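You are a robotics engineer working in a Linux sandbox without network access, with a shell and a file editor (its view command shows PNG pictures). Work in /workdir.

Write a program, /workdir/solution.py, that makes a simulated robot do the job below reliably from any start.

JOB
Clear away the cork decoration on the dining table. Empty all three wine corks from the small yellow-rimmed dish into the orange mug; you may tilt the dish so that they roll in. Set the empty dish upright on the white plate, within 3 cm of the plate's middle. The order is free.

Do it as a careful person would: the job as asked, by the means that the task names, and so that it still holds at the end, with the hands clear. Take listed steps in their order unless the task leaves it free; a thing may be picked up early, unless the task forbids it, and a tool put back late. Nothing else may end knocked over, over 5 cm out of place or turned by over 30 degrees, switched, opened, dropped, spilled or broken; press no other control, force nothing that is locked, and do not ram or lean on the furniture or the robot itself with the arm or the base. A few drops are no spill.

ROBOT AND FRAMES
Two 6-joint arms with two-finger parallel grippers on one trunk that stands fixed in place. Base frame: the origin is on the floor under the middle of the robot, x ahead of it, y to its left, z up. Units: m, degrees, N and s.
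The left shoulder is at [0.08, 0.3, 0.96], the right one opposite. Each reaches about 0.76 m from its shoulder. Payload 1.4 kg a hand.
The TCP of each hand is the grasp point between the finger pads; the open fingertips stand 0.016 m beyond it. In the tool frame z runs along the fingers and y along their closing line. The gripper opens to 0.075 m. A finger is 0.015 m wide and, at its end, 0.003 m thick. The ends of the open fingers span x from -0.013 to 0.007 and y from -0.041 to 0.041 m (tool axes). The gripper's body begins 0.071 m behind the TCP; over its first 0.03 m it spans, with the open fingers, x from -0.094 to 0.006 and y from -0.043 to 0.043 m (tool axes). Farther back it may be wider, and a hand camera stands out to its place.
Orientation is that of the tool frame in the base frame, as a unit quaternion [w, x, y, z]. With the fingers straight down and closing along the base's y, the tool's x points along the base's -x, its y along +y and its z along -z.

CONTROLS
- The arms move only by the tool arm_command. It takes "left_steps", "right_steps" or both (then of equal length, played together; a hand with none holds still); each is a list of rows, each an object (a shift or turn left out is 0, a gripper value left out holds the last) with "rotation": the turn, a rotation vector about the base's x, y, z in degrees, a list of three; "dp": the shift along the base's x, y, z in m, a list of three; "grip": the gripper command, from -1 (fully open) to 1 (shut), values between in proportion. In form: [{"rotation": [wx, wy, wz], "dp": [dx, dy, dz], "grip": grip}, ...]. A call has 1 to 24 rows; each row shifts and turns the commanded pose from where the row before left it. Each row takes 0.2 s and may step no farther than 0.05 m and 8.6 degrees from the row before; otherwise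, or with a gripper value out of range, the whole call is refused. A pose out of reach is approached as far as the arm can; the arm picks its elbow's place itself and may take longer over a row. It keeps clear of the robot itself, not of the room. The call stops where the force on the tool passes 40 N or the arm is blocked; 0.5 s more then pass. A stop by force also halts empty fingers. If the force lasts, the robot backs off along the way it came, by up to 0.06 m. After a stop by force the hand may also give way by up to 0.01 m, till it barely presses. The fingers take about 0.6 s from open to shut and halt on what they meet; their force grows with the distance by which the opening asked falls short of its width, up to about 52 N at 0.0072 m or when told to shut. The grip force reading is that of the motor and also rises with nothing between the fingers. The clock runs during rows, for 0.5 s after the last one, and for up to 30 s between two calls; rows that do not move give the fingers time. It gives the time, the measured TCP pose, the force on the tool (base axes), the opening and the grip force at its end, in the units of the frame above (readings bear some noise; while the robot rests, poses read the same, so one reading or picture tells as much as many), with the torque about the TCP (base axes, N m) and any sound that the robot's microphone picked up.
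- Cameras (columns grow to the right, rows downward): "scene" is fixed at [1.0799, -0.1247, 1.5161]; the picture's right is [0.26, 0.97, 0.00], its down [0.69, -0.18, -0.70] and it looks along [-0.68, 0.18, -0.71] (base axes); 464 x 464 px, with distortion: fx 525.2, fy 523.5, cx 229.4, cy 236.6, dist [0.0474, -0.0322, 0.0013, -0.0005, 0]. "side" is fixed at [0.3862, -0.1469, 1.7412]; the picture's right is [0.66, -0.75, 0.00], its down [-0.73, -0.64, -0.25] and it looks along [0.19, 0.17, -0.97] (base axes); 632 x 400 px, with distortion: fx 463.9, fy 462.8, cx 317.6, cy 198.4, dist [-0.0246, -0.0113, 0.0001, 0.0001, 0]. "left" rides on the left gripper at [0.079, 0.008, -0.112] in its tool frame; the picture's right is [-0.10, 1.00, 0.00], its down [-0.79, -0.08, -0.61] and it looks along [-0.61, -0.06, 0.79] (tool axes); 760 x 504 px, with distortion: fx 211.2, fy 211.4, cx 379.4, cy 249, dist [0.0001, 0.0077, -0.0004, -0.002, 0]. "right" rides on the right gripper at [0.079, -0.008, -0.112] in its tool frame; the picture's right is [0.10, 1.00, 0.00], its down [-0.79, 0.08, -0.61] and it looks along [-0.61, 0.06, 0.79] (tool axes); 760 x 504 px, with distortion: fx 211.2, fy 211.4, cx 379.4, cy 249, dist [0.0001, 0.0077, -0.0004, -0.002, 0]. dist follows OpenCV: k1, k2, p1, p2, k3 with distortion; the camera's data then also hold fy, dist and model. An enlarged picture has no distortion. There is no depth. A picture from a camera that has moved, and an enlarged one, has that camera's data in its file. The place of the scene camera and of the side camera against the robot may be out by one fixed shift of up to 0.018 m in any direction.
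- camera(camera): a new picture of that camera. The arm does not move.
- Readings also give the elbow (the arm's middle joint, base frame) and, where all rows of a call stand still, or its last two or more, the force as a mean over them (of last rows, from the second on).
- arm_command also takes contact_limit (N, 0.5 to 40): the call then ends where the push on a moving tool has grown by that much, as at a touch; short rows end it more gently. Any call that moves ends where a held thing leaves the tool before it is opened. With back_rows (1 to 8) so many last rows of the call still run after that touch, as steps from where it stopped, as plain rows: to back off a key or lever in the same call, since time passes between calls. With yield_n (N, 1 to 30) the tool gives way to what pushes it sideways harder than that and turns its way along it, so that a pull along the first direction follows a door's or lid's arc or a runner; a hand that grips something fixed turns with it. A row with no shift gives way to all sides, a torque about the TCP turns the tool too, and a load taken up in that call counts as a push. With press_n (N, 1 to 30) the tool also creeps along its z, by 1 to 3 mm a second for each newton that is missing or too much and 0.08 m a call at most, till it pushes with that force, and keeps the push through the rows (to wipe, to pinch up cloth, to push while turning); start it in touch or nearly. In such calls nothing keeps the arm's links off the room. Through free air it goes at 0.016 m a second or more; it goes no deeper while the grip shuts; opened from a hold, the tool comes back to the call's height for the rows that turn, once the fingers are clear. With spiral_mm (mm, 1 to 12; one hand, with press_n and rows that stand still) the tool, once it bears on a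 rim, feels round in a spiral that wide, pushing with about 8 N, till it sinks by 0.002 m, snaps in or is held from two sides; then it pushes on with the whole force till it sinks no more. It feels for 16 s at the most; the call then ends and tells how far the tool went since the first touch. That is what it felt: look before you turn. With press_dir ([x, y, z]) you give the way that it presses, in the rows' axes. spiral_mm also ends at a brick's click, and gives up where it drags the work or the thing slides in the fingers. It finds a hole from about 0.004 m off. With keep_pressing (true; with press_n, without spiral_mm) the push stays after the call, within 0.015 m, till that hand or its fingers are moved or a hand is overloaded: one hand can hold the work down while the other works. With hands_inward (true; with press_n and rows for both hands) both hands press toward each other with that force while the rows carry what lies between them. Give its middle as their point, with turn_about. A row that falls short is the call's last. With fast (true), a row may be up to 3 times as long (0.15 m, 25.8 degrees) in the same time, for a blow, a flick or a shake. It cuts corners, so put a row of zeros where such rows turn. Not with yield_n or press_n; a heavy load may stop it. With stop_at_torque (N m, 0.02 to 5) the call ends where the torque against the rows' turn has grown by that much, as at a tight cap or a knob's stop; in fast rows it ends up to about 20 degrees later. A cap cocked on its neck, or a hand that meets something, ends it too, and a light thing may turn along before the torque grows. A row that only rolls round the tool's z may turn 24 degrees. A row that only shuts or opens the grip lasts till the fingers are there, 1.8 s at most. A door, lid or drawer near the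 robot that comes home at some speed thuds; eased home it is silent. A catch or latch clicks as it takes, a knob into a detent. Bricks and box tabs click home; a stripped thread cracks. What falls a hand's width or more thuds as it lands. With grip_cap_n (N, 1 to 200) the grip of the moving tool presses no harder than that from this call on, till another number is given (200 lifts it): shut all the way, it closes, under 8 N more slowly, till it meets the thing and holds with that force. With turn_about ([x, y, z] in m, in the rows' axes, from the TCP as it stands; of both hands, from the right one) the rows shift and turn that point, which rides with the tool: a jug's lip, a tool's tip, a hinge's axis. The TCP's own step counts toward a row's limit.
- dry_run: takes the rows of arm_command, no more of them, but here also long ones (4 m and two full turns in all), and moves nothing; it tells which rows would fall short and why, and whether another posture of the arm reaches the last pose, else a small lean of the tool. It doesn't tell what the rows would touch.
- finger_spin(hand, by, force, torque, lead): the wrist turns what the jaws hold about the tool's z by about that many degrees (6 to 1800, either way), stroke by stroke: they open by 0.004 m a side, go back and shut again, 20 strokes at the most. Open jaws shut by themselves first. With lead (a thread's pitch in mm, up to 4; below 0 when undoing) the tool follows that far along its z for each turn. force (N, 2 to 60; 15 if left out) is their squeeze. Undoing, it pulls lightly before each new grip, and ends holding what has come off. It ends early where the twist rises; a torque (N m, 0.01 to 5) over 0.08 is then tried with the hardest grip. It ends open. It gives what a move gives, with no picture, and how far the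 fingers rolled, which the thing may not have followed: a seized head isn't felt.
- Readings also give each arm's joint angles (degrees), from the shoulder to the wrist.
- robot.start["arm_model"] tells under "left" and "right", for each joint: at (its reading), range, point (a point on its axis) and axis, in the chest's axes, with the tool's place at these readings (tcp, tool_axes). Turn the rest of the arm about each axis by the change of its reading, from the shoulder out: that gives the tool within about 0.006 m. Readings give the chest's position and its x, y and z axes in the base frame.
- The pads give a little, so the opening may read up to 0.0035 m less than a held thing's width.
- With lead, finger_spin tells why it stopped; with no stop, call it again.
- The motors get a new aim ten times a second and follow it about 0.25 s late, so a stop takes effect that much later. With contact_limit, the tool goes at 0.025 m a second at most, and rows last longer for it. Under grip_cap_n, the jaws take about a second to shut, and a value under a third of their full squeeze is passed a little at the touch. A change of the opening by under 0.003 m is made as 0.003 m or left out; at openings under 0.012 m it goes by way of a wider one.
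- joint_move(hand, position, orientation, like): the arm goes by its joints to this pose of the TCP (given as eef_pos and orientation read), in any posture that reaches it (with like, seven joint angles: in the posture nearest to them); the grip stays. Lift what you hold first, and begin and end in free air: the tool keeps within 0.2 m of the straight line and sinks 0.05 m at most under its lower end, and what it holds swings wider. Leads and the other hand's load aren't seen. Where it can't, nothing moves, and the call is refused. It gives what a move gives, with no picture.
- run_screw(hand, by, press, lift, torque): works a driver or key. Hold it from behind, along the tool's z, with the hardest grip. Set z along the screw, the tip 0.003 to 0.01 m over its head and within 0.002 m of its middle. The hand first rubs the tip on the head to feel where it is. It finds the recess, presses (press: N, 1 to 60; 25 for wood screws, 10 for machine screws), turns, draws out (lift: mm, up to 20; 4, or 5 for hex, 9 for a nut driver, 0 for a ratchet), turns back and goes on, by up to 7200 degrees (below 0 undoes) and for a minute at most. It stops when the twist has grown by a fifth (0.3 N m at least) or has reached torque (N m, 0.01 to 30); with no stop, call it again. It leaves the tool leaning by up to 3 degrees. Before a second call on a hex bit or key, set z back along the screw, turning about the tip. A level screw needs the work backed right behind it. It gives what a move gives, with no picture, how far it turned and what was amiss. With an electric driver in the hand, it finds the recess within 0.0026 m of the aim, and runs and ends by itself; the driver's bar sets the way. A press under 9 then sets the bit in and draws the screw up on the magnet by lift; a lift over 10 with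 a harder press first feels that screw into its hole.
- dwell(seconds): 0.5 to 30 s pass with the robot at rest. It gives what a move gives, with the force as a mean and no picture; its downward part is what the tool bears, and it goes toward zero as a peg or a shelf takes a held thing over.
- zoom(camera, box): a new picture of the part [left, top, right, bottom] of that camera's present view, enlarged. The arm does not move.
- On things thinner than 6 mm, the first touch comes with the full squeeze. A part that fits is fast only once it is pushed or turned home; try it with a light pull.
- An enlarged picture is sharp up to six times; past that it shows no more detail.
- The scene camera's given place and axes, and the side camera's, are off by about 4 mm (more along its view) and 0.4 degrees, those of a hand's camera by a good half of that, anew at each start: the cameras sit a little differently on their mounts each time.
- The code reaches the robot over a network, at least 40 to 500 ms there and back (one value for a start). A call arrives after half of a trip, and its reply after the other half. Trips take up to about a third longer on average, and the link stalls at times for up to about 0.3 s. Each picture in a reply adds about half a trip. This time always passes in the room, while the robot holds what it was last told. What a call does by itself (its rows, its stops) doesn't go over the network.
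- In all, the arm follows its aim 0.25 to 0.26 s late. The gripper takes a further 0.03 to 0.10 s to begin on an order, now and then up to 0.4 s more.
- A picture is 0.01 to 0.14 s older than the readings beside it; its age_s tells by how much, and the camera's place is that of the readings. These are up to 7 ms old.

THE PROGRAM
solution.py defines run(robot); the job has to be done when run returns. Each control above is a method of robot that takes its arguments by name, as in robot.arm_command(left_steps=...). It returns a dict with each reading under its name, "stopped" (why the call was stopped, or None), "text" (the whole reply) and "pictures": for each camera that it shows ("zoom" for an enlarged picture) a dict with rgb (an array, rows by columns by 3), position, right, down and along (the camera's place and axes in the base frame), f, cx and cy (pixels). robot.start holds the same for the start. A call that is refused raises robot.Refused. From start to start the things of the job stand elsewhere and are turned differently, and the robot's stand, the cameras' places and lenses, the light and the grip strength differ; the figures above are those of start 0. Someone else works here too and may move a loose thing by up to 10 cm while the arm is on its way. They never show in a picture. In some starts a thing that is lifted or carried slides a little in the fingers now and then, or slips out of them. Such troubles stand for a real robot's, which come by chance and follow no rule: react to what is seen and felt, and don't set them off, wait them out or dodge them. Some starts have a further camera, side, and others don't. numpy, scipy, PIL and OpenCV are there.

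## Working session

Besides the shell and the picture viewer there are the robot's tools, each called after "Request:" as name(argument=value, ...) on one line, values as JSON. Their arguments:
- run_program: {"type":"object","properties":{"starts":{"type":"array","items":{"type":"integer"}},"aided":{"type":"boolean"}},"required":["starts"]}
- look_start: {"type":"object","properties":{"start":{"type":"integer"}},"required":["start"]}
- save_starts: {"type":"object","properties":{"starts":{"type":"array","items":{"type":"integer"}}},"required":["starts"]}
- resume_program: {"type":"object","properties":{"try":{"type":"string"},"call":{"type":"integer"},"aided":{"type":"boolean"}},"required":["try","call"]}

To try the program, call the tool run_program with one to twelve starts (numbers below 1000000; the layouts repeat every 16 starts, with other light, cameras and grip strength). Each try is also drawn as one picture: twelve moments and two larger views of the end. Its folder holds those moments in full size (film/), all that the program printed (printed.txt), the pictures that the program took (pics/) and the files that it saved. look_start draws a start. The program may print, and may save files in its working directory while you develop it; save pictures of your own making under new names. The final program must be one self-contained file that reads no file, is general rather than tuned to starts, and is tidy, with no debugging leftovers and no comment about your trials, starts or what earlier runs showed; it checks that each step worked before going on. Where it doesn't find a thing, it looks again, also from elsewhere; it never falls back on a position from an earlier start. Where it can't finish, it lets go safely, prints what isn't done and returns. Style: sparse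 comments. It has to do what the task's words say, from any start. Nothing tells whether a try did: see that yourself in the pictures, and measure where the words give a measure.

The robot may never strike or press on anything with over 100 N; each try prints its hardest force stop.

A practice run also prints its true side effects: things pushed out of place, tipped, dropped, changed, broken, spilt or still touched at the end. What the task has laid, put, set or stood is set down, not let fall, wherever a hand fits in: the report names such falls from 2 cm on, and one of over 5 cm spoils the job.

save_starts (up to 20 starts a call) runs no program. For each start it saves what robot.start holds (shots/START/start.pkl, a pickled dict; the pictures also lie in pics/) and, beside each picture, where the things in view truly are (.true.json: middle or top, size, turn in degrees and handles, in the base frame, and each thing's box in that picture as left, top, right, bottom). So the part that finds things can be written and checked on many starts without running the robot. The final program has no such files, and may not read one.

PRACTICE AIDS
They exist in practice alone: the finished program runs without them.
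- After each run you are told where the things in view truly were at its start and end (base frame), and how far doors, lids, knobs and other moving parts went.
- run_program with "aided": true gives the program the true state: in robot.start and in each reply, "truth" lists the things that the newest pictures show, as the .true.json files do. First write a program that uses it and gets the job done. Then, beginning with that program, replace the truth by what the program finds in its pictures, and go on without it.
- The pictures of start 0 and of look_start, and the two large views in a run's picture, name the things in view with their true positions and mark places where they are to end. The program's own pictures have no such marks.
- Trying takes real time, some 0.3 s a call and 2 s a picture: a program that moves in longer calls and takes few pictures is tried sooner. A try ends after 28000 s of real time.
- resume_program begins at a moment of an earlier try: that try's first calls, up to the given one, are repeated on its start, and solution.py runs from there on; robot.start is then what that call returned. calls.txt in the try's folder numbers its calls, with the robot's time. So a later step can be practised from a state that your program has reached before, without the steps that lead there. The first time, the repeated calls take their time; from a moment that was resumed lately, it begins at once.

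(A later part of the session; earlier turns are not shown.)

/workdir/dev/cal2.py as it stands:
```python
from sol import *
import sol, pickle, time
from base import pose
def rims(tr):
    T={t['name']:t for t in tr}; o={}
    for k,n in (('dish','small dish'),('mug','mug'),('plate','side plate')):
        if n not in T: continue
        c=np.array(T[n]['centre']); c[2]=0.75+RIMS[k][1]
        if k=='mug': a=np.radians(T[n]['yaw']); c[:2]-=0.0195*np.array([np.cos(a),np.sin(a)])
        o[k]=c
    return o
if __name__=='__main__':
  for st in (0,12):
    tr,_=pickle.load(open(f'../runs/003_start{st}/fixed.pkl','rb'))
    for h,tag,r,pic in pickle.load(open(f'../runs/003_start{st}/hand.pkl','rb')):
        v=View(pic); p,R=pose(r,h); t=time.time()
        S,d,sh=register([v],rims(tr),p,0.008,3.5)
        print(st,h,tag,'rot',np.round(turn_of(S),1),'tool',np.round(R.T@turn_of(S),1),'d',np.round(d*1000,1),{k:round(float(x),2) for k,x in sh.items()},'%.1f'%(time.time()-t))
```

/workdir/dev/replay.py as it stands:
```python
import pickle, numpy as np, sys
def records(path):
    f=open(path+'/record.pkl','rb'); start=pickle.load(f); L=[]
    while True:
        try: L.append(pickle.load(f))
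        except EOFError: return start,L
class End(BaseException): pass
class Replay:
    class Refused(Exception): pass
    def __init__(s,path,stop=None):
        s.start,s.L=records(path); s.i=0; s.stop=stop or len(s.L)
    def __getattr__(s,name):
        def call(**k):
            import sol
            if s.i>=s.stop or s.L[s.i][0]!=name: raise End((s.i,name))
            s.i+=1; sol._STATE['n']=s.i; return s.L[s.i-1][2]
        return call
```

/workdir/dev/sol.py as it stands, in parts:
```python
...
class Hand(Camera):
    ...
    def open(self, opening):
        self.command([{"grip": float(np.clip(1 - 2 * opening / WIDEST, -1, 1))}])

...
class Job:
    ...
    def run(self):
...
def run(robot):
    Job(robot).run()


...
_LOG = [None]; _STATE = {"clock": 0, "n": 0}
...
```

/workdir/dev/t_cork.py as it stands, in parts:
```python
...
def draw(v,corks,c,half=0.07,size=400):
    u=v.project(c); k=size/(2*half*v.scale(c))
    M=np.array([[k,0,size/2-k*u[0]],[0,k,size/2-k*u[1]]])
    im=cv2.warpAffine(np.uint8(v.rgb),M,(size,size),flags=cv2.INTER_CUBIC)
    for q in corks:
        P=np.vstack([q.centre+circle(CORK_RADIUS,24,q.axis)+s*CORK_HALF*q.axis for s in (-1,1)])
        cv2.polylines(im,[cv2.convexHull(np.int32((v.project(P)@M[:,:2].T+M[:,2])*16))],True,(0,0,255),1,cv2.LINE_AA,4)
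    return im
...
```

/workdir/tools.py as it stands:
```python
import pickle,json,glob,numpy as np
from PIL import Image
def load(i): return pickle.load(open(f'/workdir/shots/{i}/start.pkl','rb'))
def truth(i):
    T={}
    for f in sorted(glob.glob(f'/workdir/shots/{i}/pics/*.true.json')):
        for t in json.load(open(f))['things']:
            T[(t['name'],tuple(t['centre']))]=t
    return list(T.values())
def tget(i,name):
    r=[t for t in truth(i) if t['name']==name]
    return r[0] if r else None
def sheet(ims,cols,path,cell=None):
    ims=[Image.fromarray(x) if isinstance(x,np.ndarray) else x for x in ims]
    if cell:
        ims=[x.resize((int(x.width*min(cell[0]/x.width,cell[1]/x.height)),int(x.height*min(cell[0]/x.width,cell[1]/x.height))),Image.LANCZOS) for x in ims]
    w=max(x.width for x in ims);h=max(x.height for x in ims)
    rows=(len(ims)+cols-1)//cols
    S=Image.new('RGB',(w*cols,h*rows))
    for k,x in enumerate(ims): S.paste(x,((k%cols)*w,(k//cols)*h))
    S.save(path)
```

Request:
run_program(starts=[0,5,6,7,11,14])

```text
start 0: the program ran to its end; ended at 243 s after 204 calls; force stops 0; side effects: none; picture: runs/008_start0/film.png
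truly, at the start (base frame, m): wine cork middle [0.51, 0.025, 0.768], turned 43.0 degrees; mug middle [0.595, -0.195, 0.795], turned -156.0 degrees; wine cork middle [0.533, 0.004, 0.786], turned 53.0 degrees; wine cork middle [0.531, 0.036, 0.772], turned 43.0 degrees; small dish middle [0.516, 0.021, 0.765], turned 45.0 degrees; side plate middle [0.699, 0.166, 0.762], turned 46.0 degrees; spoon middle [0.42, 0.337, 0.752], turned -135.0 degrees; tumbler middle [0.484, 0.223, 0.8], turned 45.0 degrees; dinner plate middle [0.537, 0.453, 0.762], turned 45.0 degrees; fork middle [0.651, 0.566, 0.751], turned -135.0 degrees
truly, at the end (base frame, m): wine cork middle [0.603, -0.191, 0.809], turned 20.0 degrees; mug middle [0.595, -0.195, 0.795], turned -156.0 degrees; wine cork middle [0.596, -0.192, 0.777], turned -43.0 degrees; wine cork middle [0.619, -0.19, 0.767], turned -174.0 degrees; small dish middle [0.701, 0.169, 0.77], turned 23.0 degrees; side plate middle [0.699, 0.166, 0.762], turned 46.0 degrees; tumbler middle [0.484, 0.223, 0.8], turned 45.0 degrees; spoon middle [0.42, 0.337, 0.752], turned -135.0 degrees; dinner plate middle [0.537, 0.453, 0.762], turned 45.0 degrees
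truly, parts that move: nutcracker lever turns from 0 (shut) to 60 (open) degrees: 0.1 at the start, 0.1 to 0.1 on the way, 0.1 at the end
the dish has moved

start 5: the program ran to its end; ended at 89 s after 72 calls; force stops 0; side effects: none; picture: runs/008_start5/film.png
truly, at the start (base frame, m): wine cork middle [0.475, 0.131, 0.768], turned 43.0 degrees; mug middle [0.436, -0.011, 0.795], turned -83.0 degrees; wine cork middle [0.498, 0.11, 0.786], turned 53.0 degrees; wine cork middle [0.496, 0.142, 0.772], turned 43.0 degrees; small dish middle [0.481, 0.127, 0.765], turned 45.0 degrees; side plate middle [0.656, 0.305, 0.762], turned 122.0 degrees; tumbler middle [0.449, 0.329, 0.8], turned 45.0 degrees; spoon middle [0.385, 0.443, 0.752], turned -135.0 degrees
truly, at the end (base frame, m): wine cork middle [0.654, 0.298, 0.773], turned 53.0 degrees; mug middle [0.436, -0.011, 0.795], turned -83.0 degrees; wine cork middle [0.68, 0.292, 0.793], turned 59.0 degrees; wine cork middle [0.669, 0.316, 0.773], turned 53.0 degrees; small dish middle [0.66, 0.304, 0.77], turned 51.0 degrees; side plate middle [0.656, 0.305, 0.762], turned 122.0 degrees; tumbler middle [0.449, 0.329, 0.8], turned 45.0 degrees; spoon middle [0.385, 0.443, 0.752], turned -135.0 degrees; dinner plate middle [0.502, 0.559, 0.762], turned 45.0 degrees
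truly, parts that move: nutcracker lever turns from 0 (shut) to 60 (open) degrees: 0.1 at the start, 0.1 to 0.1 on the way, 0.1 at the end

start 6: the program ran to its end; ended at 287 s after 255 calls; force stops 0; side effects: none; picture: runs/008_start6/film.png
truly, at the start (base frame, m): wine cork middle [0.545, -0.01, 0.768], turned 43.0 degrees; mug middle [0.621, -0.184, 0.795], turned 79.0 degrees; wine cork middle [0.569, -0.031, 0.786], turned 53.0 degrees; wine cork middle [0.567, 0.0, 0.772], turned 43.0 degrees; small dish middle [0.552, -0.014, 0.765], turned 45.0 degrees; side plate middle [0.709, 0.152, 0.762], turned 146.0 degrees; spoon middle [0.455, 0.301, 0.752], turned -135.0 degrees; tumbler middle [0.52, 0.187, 0.8], turned 45.0 degrees; dinner plate middle [0.573, 0.417, 0.762], turned 45.0 degrees
truly, at the end (base frame, m): wine cork middle [0.606, -0.195, 0.767], turned 148.0 degrees; mug middle [0.621, -0.184, 0.795], turned 79.0 degrees; wine cork middle [0.631, -0.22, 0.777], turned -33.0 degrees; wine cork middle [0.626, -0.197, 0.781], turned -29.0 degrees; small dish middle [0.713, 0.152, 0.77], turned 23.0 degrees; side plate middle [0.709, 0.152, 0.762], turned 146.0 degrees; tumbler middle [0.52, 0.187, 0.8], turned 45.0 degrees; spoon middle [0.455, 0.301, 0.752], turned -135.0 degrees; dinner plate middle [0.573, 0.417, 0.762], turned 45.0 degrees
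truly, parts that move: nutcracker lever turns from 0 (shut) to 60 (open) degrees: 0.1 at the start, 0.1 to 0.1 on the way, 0.1 at the end
the fingers missed the cork

start 7: the program ran to its end; ended at 98 s after 72 calls; force stops 0; side effects: none; picture: runs/008_start7/film.png
truly, at the start (base frame, m): wine cork middle [0.51, 0.096, 0.768], turned 43.0 degrees; mug middle [0.487, -0.044, 0.795], turned -55.0 degrees; wine cork middle [0.533, 0.075, 0.786], turned 53.0 degrees; wine cork middle [0.531, 0.106, 0.772], turned 43.0 degrees; small dish middle [0.516, 0.092, 0.765], turned 45.0 degrees; side plate middle [0.652, 0.253, 0.762], turned 134.0 degrees; tumbler middle [0.484, 0.293, 0.8], turned 45.0 degrees; spoon middle [0.42, 0.407, 0.752], turned -135.0 degrees
truly, at the end (base frame, m): wine cork middle [0.645, 0.251, 0.774], turned 40.0 degrees; mug middle [0.487, -0.044, 0.795], turned -55.0 degrees; wine cork middle [0.674, 0.278, 0.79], turned -127.0 degrees; wine cork middle [0.666, 0.263, 0.773], turned 40.0 degrees; small dish middle [0.655, 0.254, 0.77], turned 42.0 degrees; side plate middle [0.652, 0.253, 0.762], turned 134.0 degrees; tumbler middle [0.484, 0.293, 0.8], turned 45.0 degrees; spoon middle [0.42, 0.407, 0.752], turned -135.0 degrees; dinner plate middle [0.537, 0.523, 0.762], turned 45.0 degrees
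truly, parts that move: nutcracker lever turns from 0 (shut) to 60 (open) degrees: 0.1 at the start, 0.1 to 0.1 on the way, 0.1 at the end

start 11: the program ran to its end; ended at 272 s after 187 calls; force stops 0; side effects: none; picture: runs/008_start11/film.png
truly, at the start (base frame, m): wine cork middle [0.475, 0.061, 0.768], turned 43.0 degrees; mug middle [0.583, -0.121, 0.795], turned 86.0 degrees; wine cork middle [0.498, 0.039, 0.786], turned 53.0 degrees; wine cork middle [0.496, 0.071, 0.772], turned 43.0 degrees; small dish middle [0.481, 0.057, 0.765], turned 45.0 degrees; side plate middle [0.59, 0.17, 0.762], turned -43.0 degrees; tumbler middle [0.449, 0.258, 0.8], turned 45.0 degrees; spoon middle [0.385, 0.372, 0.752], turned -135.0 degrees
truly, at the end (base frame, m): wine cork middle [0.593, -0.135, 0.79], turned 24.0 degrees; mug middle [0.583, -0.121, 0.795], turned 87.0 degrees; wine cork middle [0.576, -0.152, 0.777], turned 14.0 degrees; wine cork middle [0.589, -0.131, 0.767], turned 57.0 degrees; small dish middle [0.592, 0.169, 0.77], turned 90.0 degrees; side plate middle [0.59, 0.17, 0.762], turned -43.0 degrees; tumbler middle [0.449, 0.258, 0.8], turned 45.0 degrees; spoon middle [0.385, 0.372, 0.752], turned -135.0 degrees; dinner plate middle [0.502, 0.488, 0.762], turned 45.0 degrees
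truly, parts that move: nutcracker lever turns from 0 (shut) to 60 (open) degrees: 0.1 at the start, 0.1 to 0.1 on the way, 0.1 at the end

start 14: the program ran to its end; ended at 193 s after 182 calls; force stops 0; side effects: none; picture: runs/008_start14/film.png
truly, at the start (base frame, m): wine cork middle [0.475, 0.061, 0.768], turned 43.0 degrees; mug middle [0.542, -0.113, 0.795], turned -101.0 degrees; wine cork middle [0.498, 0.039, 0.786], turned 53.0 degrees; wine cork middle [0.496, 0.071, 0.772], turned 43.0 degrees; small dish middle [0.481, 0.057, 0.765], turned 45.0 degrees; side plate middle [0.655, 0.248, 0.762], turned -57.0 degrees; tumbler middle [0.449, 0.258, 0.8], turned 45.0 degrees; spoon middle [0.385, 0.372, 0.752], turned -135.0 degrees
truly, at the end (base frame, m): wine cork middle [0.544, -0.107, 0.809], turned 62.0 degrees; mug middle [0.542, -0.113, 0.795], turned -101.0 degrees; wine cork middle [0.54, -0.098, 0.777], turned -40.0 degrees; wine cork middle [0.552, -0.081, 0.804], turned 62.0 degrees; small dish middle [0.656, 0.248, 0.77], turned 39.0 degrees; side plate middle [0.655, 0.248, 0.762], turned -57.0 degrees; tumbler middle [0.449, 0.258, 0.8], turned 45.0 degrees; spoon middle [0.385, 0.372, 0.752], turned -135.0 degrees; dinner plate middle [0.502, 0.488, 0.762], turned 45.0 degrees
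truly, parts that move: nutcracker lever turns from 0 (shut) to 60 (open) degrees: 0.1 at the start, 0.1 to 0.1 on the way, 0.1 at the end
```

```bash
cd /workdir/runs; ls 008_start5; for s in 5 7; do grep -v '  go' 008_start$s/log.txt | cut -c1-200 | head -16; done; grep -h -B7 -A14 SETBACK 008_start0/log.txt | cut -c1-160;  grep -h -B22 SETBACK 008_start6/log.txt | cut -c1-160
```

```text
calls.txt
film
film.png
log.txt
pics
printed.txt
record.pkl
solution.py
5 height 0.7575 plate 0.9722
9 register scene [0.0000 0.0000 0.0000] [0.0000 0.0000 0.0000] {}
10 locate scene dish [0.4786 0.1313 0.7575]
11 locate scene mug [0.4329 0.0110 0.7575]
12 locate scene plate [0.6547 0.3106 0.7575]
12 locate scene glass [0.4480 0.3320 0.7575]
12 register side [-1.41 0.2692 0.5329] [5.5 9.5 16.3] {dish:0.79 mug:0.86 plate:1.00}
12 register right [-0.0599 2.2 -0.7856] [3.0 28.8 26.4] {dish:1.00}
12 register left [-1.06 -2.3 3.2] [-11.6 0.7989 16.0] {dish:0.81 mug:1.00}
12 observe (dish mug plate glass) 1
13   dish view scene [0.0437 0.0152 0.2077] 0.8472 True
14   dish view side [-1.9 0.1409 -2.8] 0.7083 True
15   dish view right [-0.6913 -1.20 -0.9194] 1.00 True
16   dish view left [0.4849 -1.6 -1.8] 0.9167 True
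16 corks 1.00 ()
16 plan dish left -1.05 [0.4337 0.1429 0.7839] [-17.0 26.5 114.7 12.9 -1.14 -92.3]
5 height 0.7561 plate 0.9028
9 register scene [0.0000 0.0000 0.0000] [0.0000 0.0000 0.0000] {}
10 locate scene dish [0.5255 0.0914 0.7561]
11 locate scene mug [0.4863 -0.0295 0.7561]
12 locate scene plate [0.6612 0.2508 0.7561]
12 locate scene glass [0.4940 0.2920 0.7561]
12 register side [-0.3716 0.5889 -0.7147] [12.0 5.7 3.6] {dish:0.89 mug:1.00 plate:1.00}
12 register right [-2.6 3.3 0.9552] [0.4374 27.3 28.4] {dish:1.00}
12 register left [-0.5089 2.0 -0.3437] [9.8 -1.6 5.9] {dish:0.61 mug:1.00 plate:0.78}
12 observe (dish mug plate glass) 2
13   dish view scene [0.2166 -0.7647 1.17] 0.9861 True
14   dish view side [0.7567 0.9311 2.5] 0.9306 True
15   dish view right [-2.1 -3.1 0.6257] 1.00 True
16   dish view left [-2.4 1.7 -0.4440] 0.8472 True
16 corks 1.00 ()
16 plan dish left -1.13 [0.4860 0.1157 0.7825] [-15.7 38.1 93.8 22.9 6.9 -75.6]
127 register left [-1.30 -3.5 0.6481] [-18.6 -3.5 9.6] {dish:1.00 mug:0.90}
127 align dish [0.0420 -0.0290 -0.1947] 1.00
130   go left [0.4374 0.0341 0.8365] off [2.0 -5.0 3.3] [-0.1965 -0.2883 -0.3579]
131   go left [0.4357 0.0385 0.8265] off [0.3106 -0.5629 1.38] [-0.1205 -0.2476 -0.2685]
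132   go left [0.4351 0.0397 0.8191] off [-0.2894 0.6371 -0.5184] [0.0454 -0.0851 -0.1830]
133   go left [0.4347 0.0405 0.8144] off [-0.6894 1.44 -1.15] [0.3466 0.0928 -0.1901]
134   go left [0.4344 0.0407 0.8097] off [-0.9894 1.6 -1.7] [0.3184 0.3172 0.3361]
135 SETBACK the dish has moved
136   go left [0.4341 0.0432 0.8981] off [-0.3000 2.5 -11.5] [0.6130 0.7162 0.1292]
137   go left [0.3401 0.2429 1.02] off [3.2 -1.5 7.4] [0.7352 -0.1652 0.3976]
141 register scene [0.0000 0.0000 0.0000] [0.0000 0.0000 0.0000] {}
142 locate scene dish [0.5400 0.0620 0.7546]
142 register side [-0.9011 -0.0268 -0.6178] [-9.7 17.5 3.2] {mug:0.72 plate:1.00}
142 register right [-2.1 1.26 4.0] [-14.4 3.4 0.6385] {dish:0.93 mug:1.00 plate:0.64}
142 register left [0.1344 -3.8 0.3436] [-15.1 3.2 6.3] {dish:0.96 mug:0.85 plate:0.65}
142 observe (dish mug plate glass) 1
143   dish view scene [-0.8749 0.3380 -1.19] 1.00 True
144   dish view side [-1.07 0.0472 1.07] 1.00 True
145   dish view right [-1.8 -1.8 -0.3341] 0.9444 True
146   dish view left [0.5801 -1.6 -2.4] 0.9028 True
146 corks 0.0000 ()
146 plan dish left -1.39 [0.4979 0.0811 0.7808] [-38.0 45.9 83.5 27.8 -19.8 78.9]
14   dish view right [-0.1281 -0.6620 -2.1] 0.6806 True
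15   dish view left [1.42 -3.5 -3.6] 0.5556 True
15 corks 0.1088 (([0.5692 -0.0523 0.8042] [0.1264 0.2207 0.9671]) ([0.5541 -0.0152 0.7761] [-0.6858 0.7275 -0.0214]) ([0.5332 -0.0260 0.7727] [0.6782 -0.7343 0.
15 plan right -0.7603 [0.5656 -0.0541 0.8099] 0.0390 [26.9 51.2 60.6 33.2 0.5568 -10.3]
17   go right [0.5426 -0.0668 0.9068] off [-4.9 -4.0 1.6] [0.6812 -0.0213 -0.1563]
18 register right [-1.8 2.0 2.4] [-10.9 -22.6 -5.0] {dish:0.89 plate:0.68 mug:0.65}
18 align dish [-0.1095 0.0146 -0.0700] 0.8889
21   go right [0.5511 -0.0613 0.8666] off [3.6 1.6 6.0] [-0.0427 -0.7026 0.3936]
22   go right [0.5489 -0.0628 0.8536] off [1.36 0.0575 -1.00] [-0.0082 -0.1409 0.0222]
23   go right [0.5483 -0.0619 0.8475] off [0.7561 0.9575 0.6490] [0.0355 -0.2787 0.0526]
24   go right [0.5463 -0.0636 0.8421] off [-1.24 -0.7425 -1.40] [-0.0572 0.3411 0.0319]
25   go right [0.5477 -0.0624 0.8382] off [0.1561 0.4575 -0.9000] [-0.1259 0.0673 -0.2471]
28 register right [-1.9 1.9 2.1] [-10.3 -23.1 -5.5] {dish:0.67 plate:0.62 mug:0.40}
28 align dish [-0.0972 -0.1430 0.1125] 0.6806
29   go right [0.5509 -0.0618 0.8258] off [-3.3 -2.2 -2.1] [-0.2579 0.4854 -0.2073]
30   go right [0.5628 -0.0540 0.8229] off [3.6 3.1 2.9] [0.3626 -0.3276 -0.0327]
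31   go right [0.5636 -0.0537 0.8197] off [1.45 2.0 4.4] [0.6251 -0.7708 0.0553]
32   go right [0.5638 -0.0540 0.8155] off [0.7700 1.27 1.6] [0.4406 -0.3285 0.1375]
33   go right [0.5618 -0.0547 0.8094] off [-2.5 -0.0362 -2.5] [-0.0737 0.4168 0.0970]
34   go right [0.5643 -0.0548 0.8080] off [-1.28 -0.7691 -1.9] [-0.2100 0.3766 0.1698]
35 shut 0.0000
37   go right [0.5474 -0.0656 0.8257] off [-0.1288 -2.8 -12.8] [-0.9579 0.8751 -0.0408]
37 SETBACK the fingers missed the cork
```

```bash
cd /workdir/dev; cat > t_sil.py <<'E'
import sol; from sol import *
from replay import *
from t_cork import draw
import sys; sys.path.insert(0,'..'); from tools import sheet
ims=[]
for spec in sys.argv[1:]:
    name,stop=spec.split(':'); V=[]; out=[]
    sol._LOG[0]=open('/dev/null','w')
    o1,o2=sol.dish_silhouette,sol.corks_in_dish
    def spy(view,*a): s=o1(view,*a); V.append((view,s)); return s
    def spy2(*a):
        r=o2(*a); out[:]=[r,list(V),a[1]]; V.clear(); return r
    sol.dish_silhouette,sol.corks_in_dish=spy,spy2
    try: Job(Replay('../runs/'+name,int(stop))).run()
    except End: pass
    sol.dish_silhouette,sol.corks_in_dish=o1,o2
    (corks,bad),VV,c=out; print(name,len(corks),bad)
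    for v,s in (VV+[(None,None)]*4)[:4]:
        if v is None: ims.append(np.zeros((320,320,3),np.uint8)); continue
        im=draw(v,corks,c,0.06,320)
        if s:
            m=np.zeros(s.cork.shape+(3,),np.uint8); m[s.known]=255; m[s.cork]=(255,0,0); im[:m.shape[0]:,:m.shape[1]][::1,::1]=m
        ims.append(im)
sheet(ims,4,'../pics/a.png')
E
python t_sil.py 008_start5:16 008_start7:16 008_start6:15
```

```text
008_start5 0 1.0
008_start7 0 1.0
008_start6 3 0.1082995943367726
```

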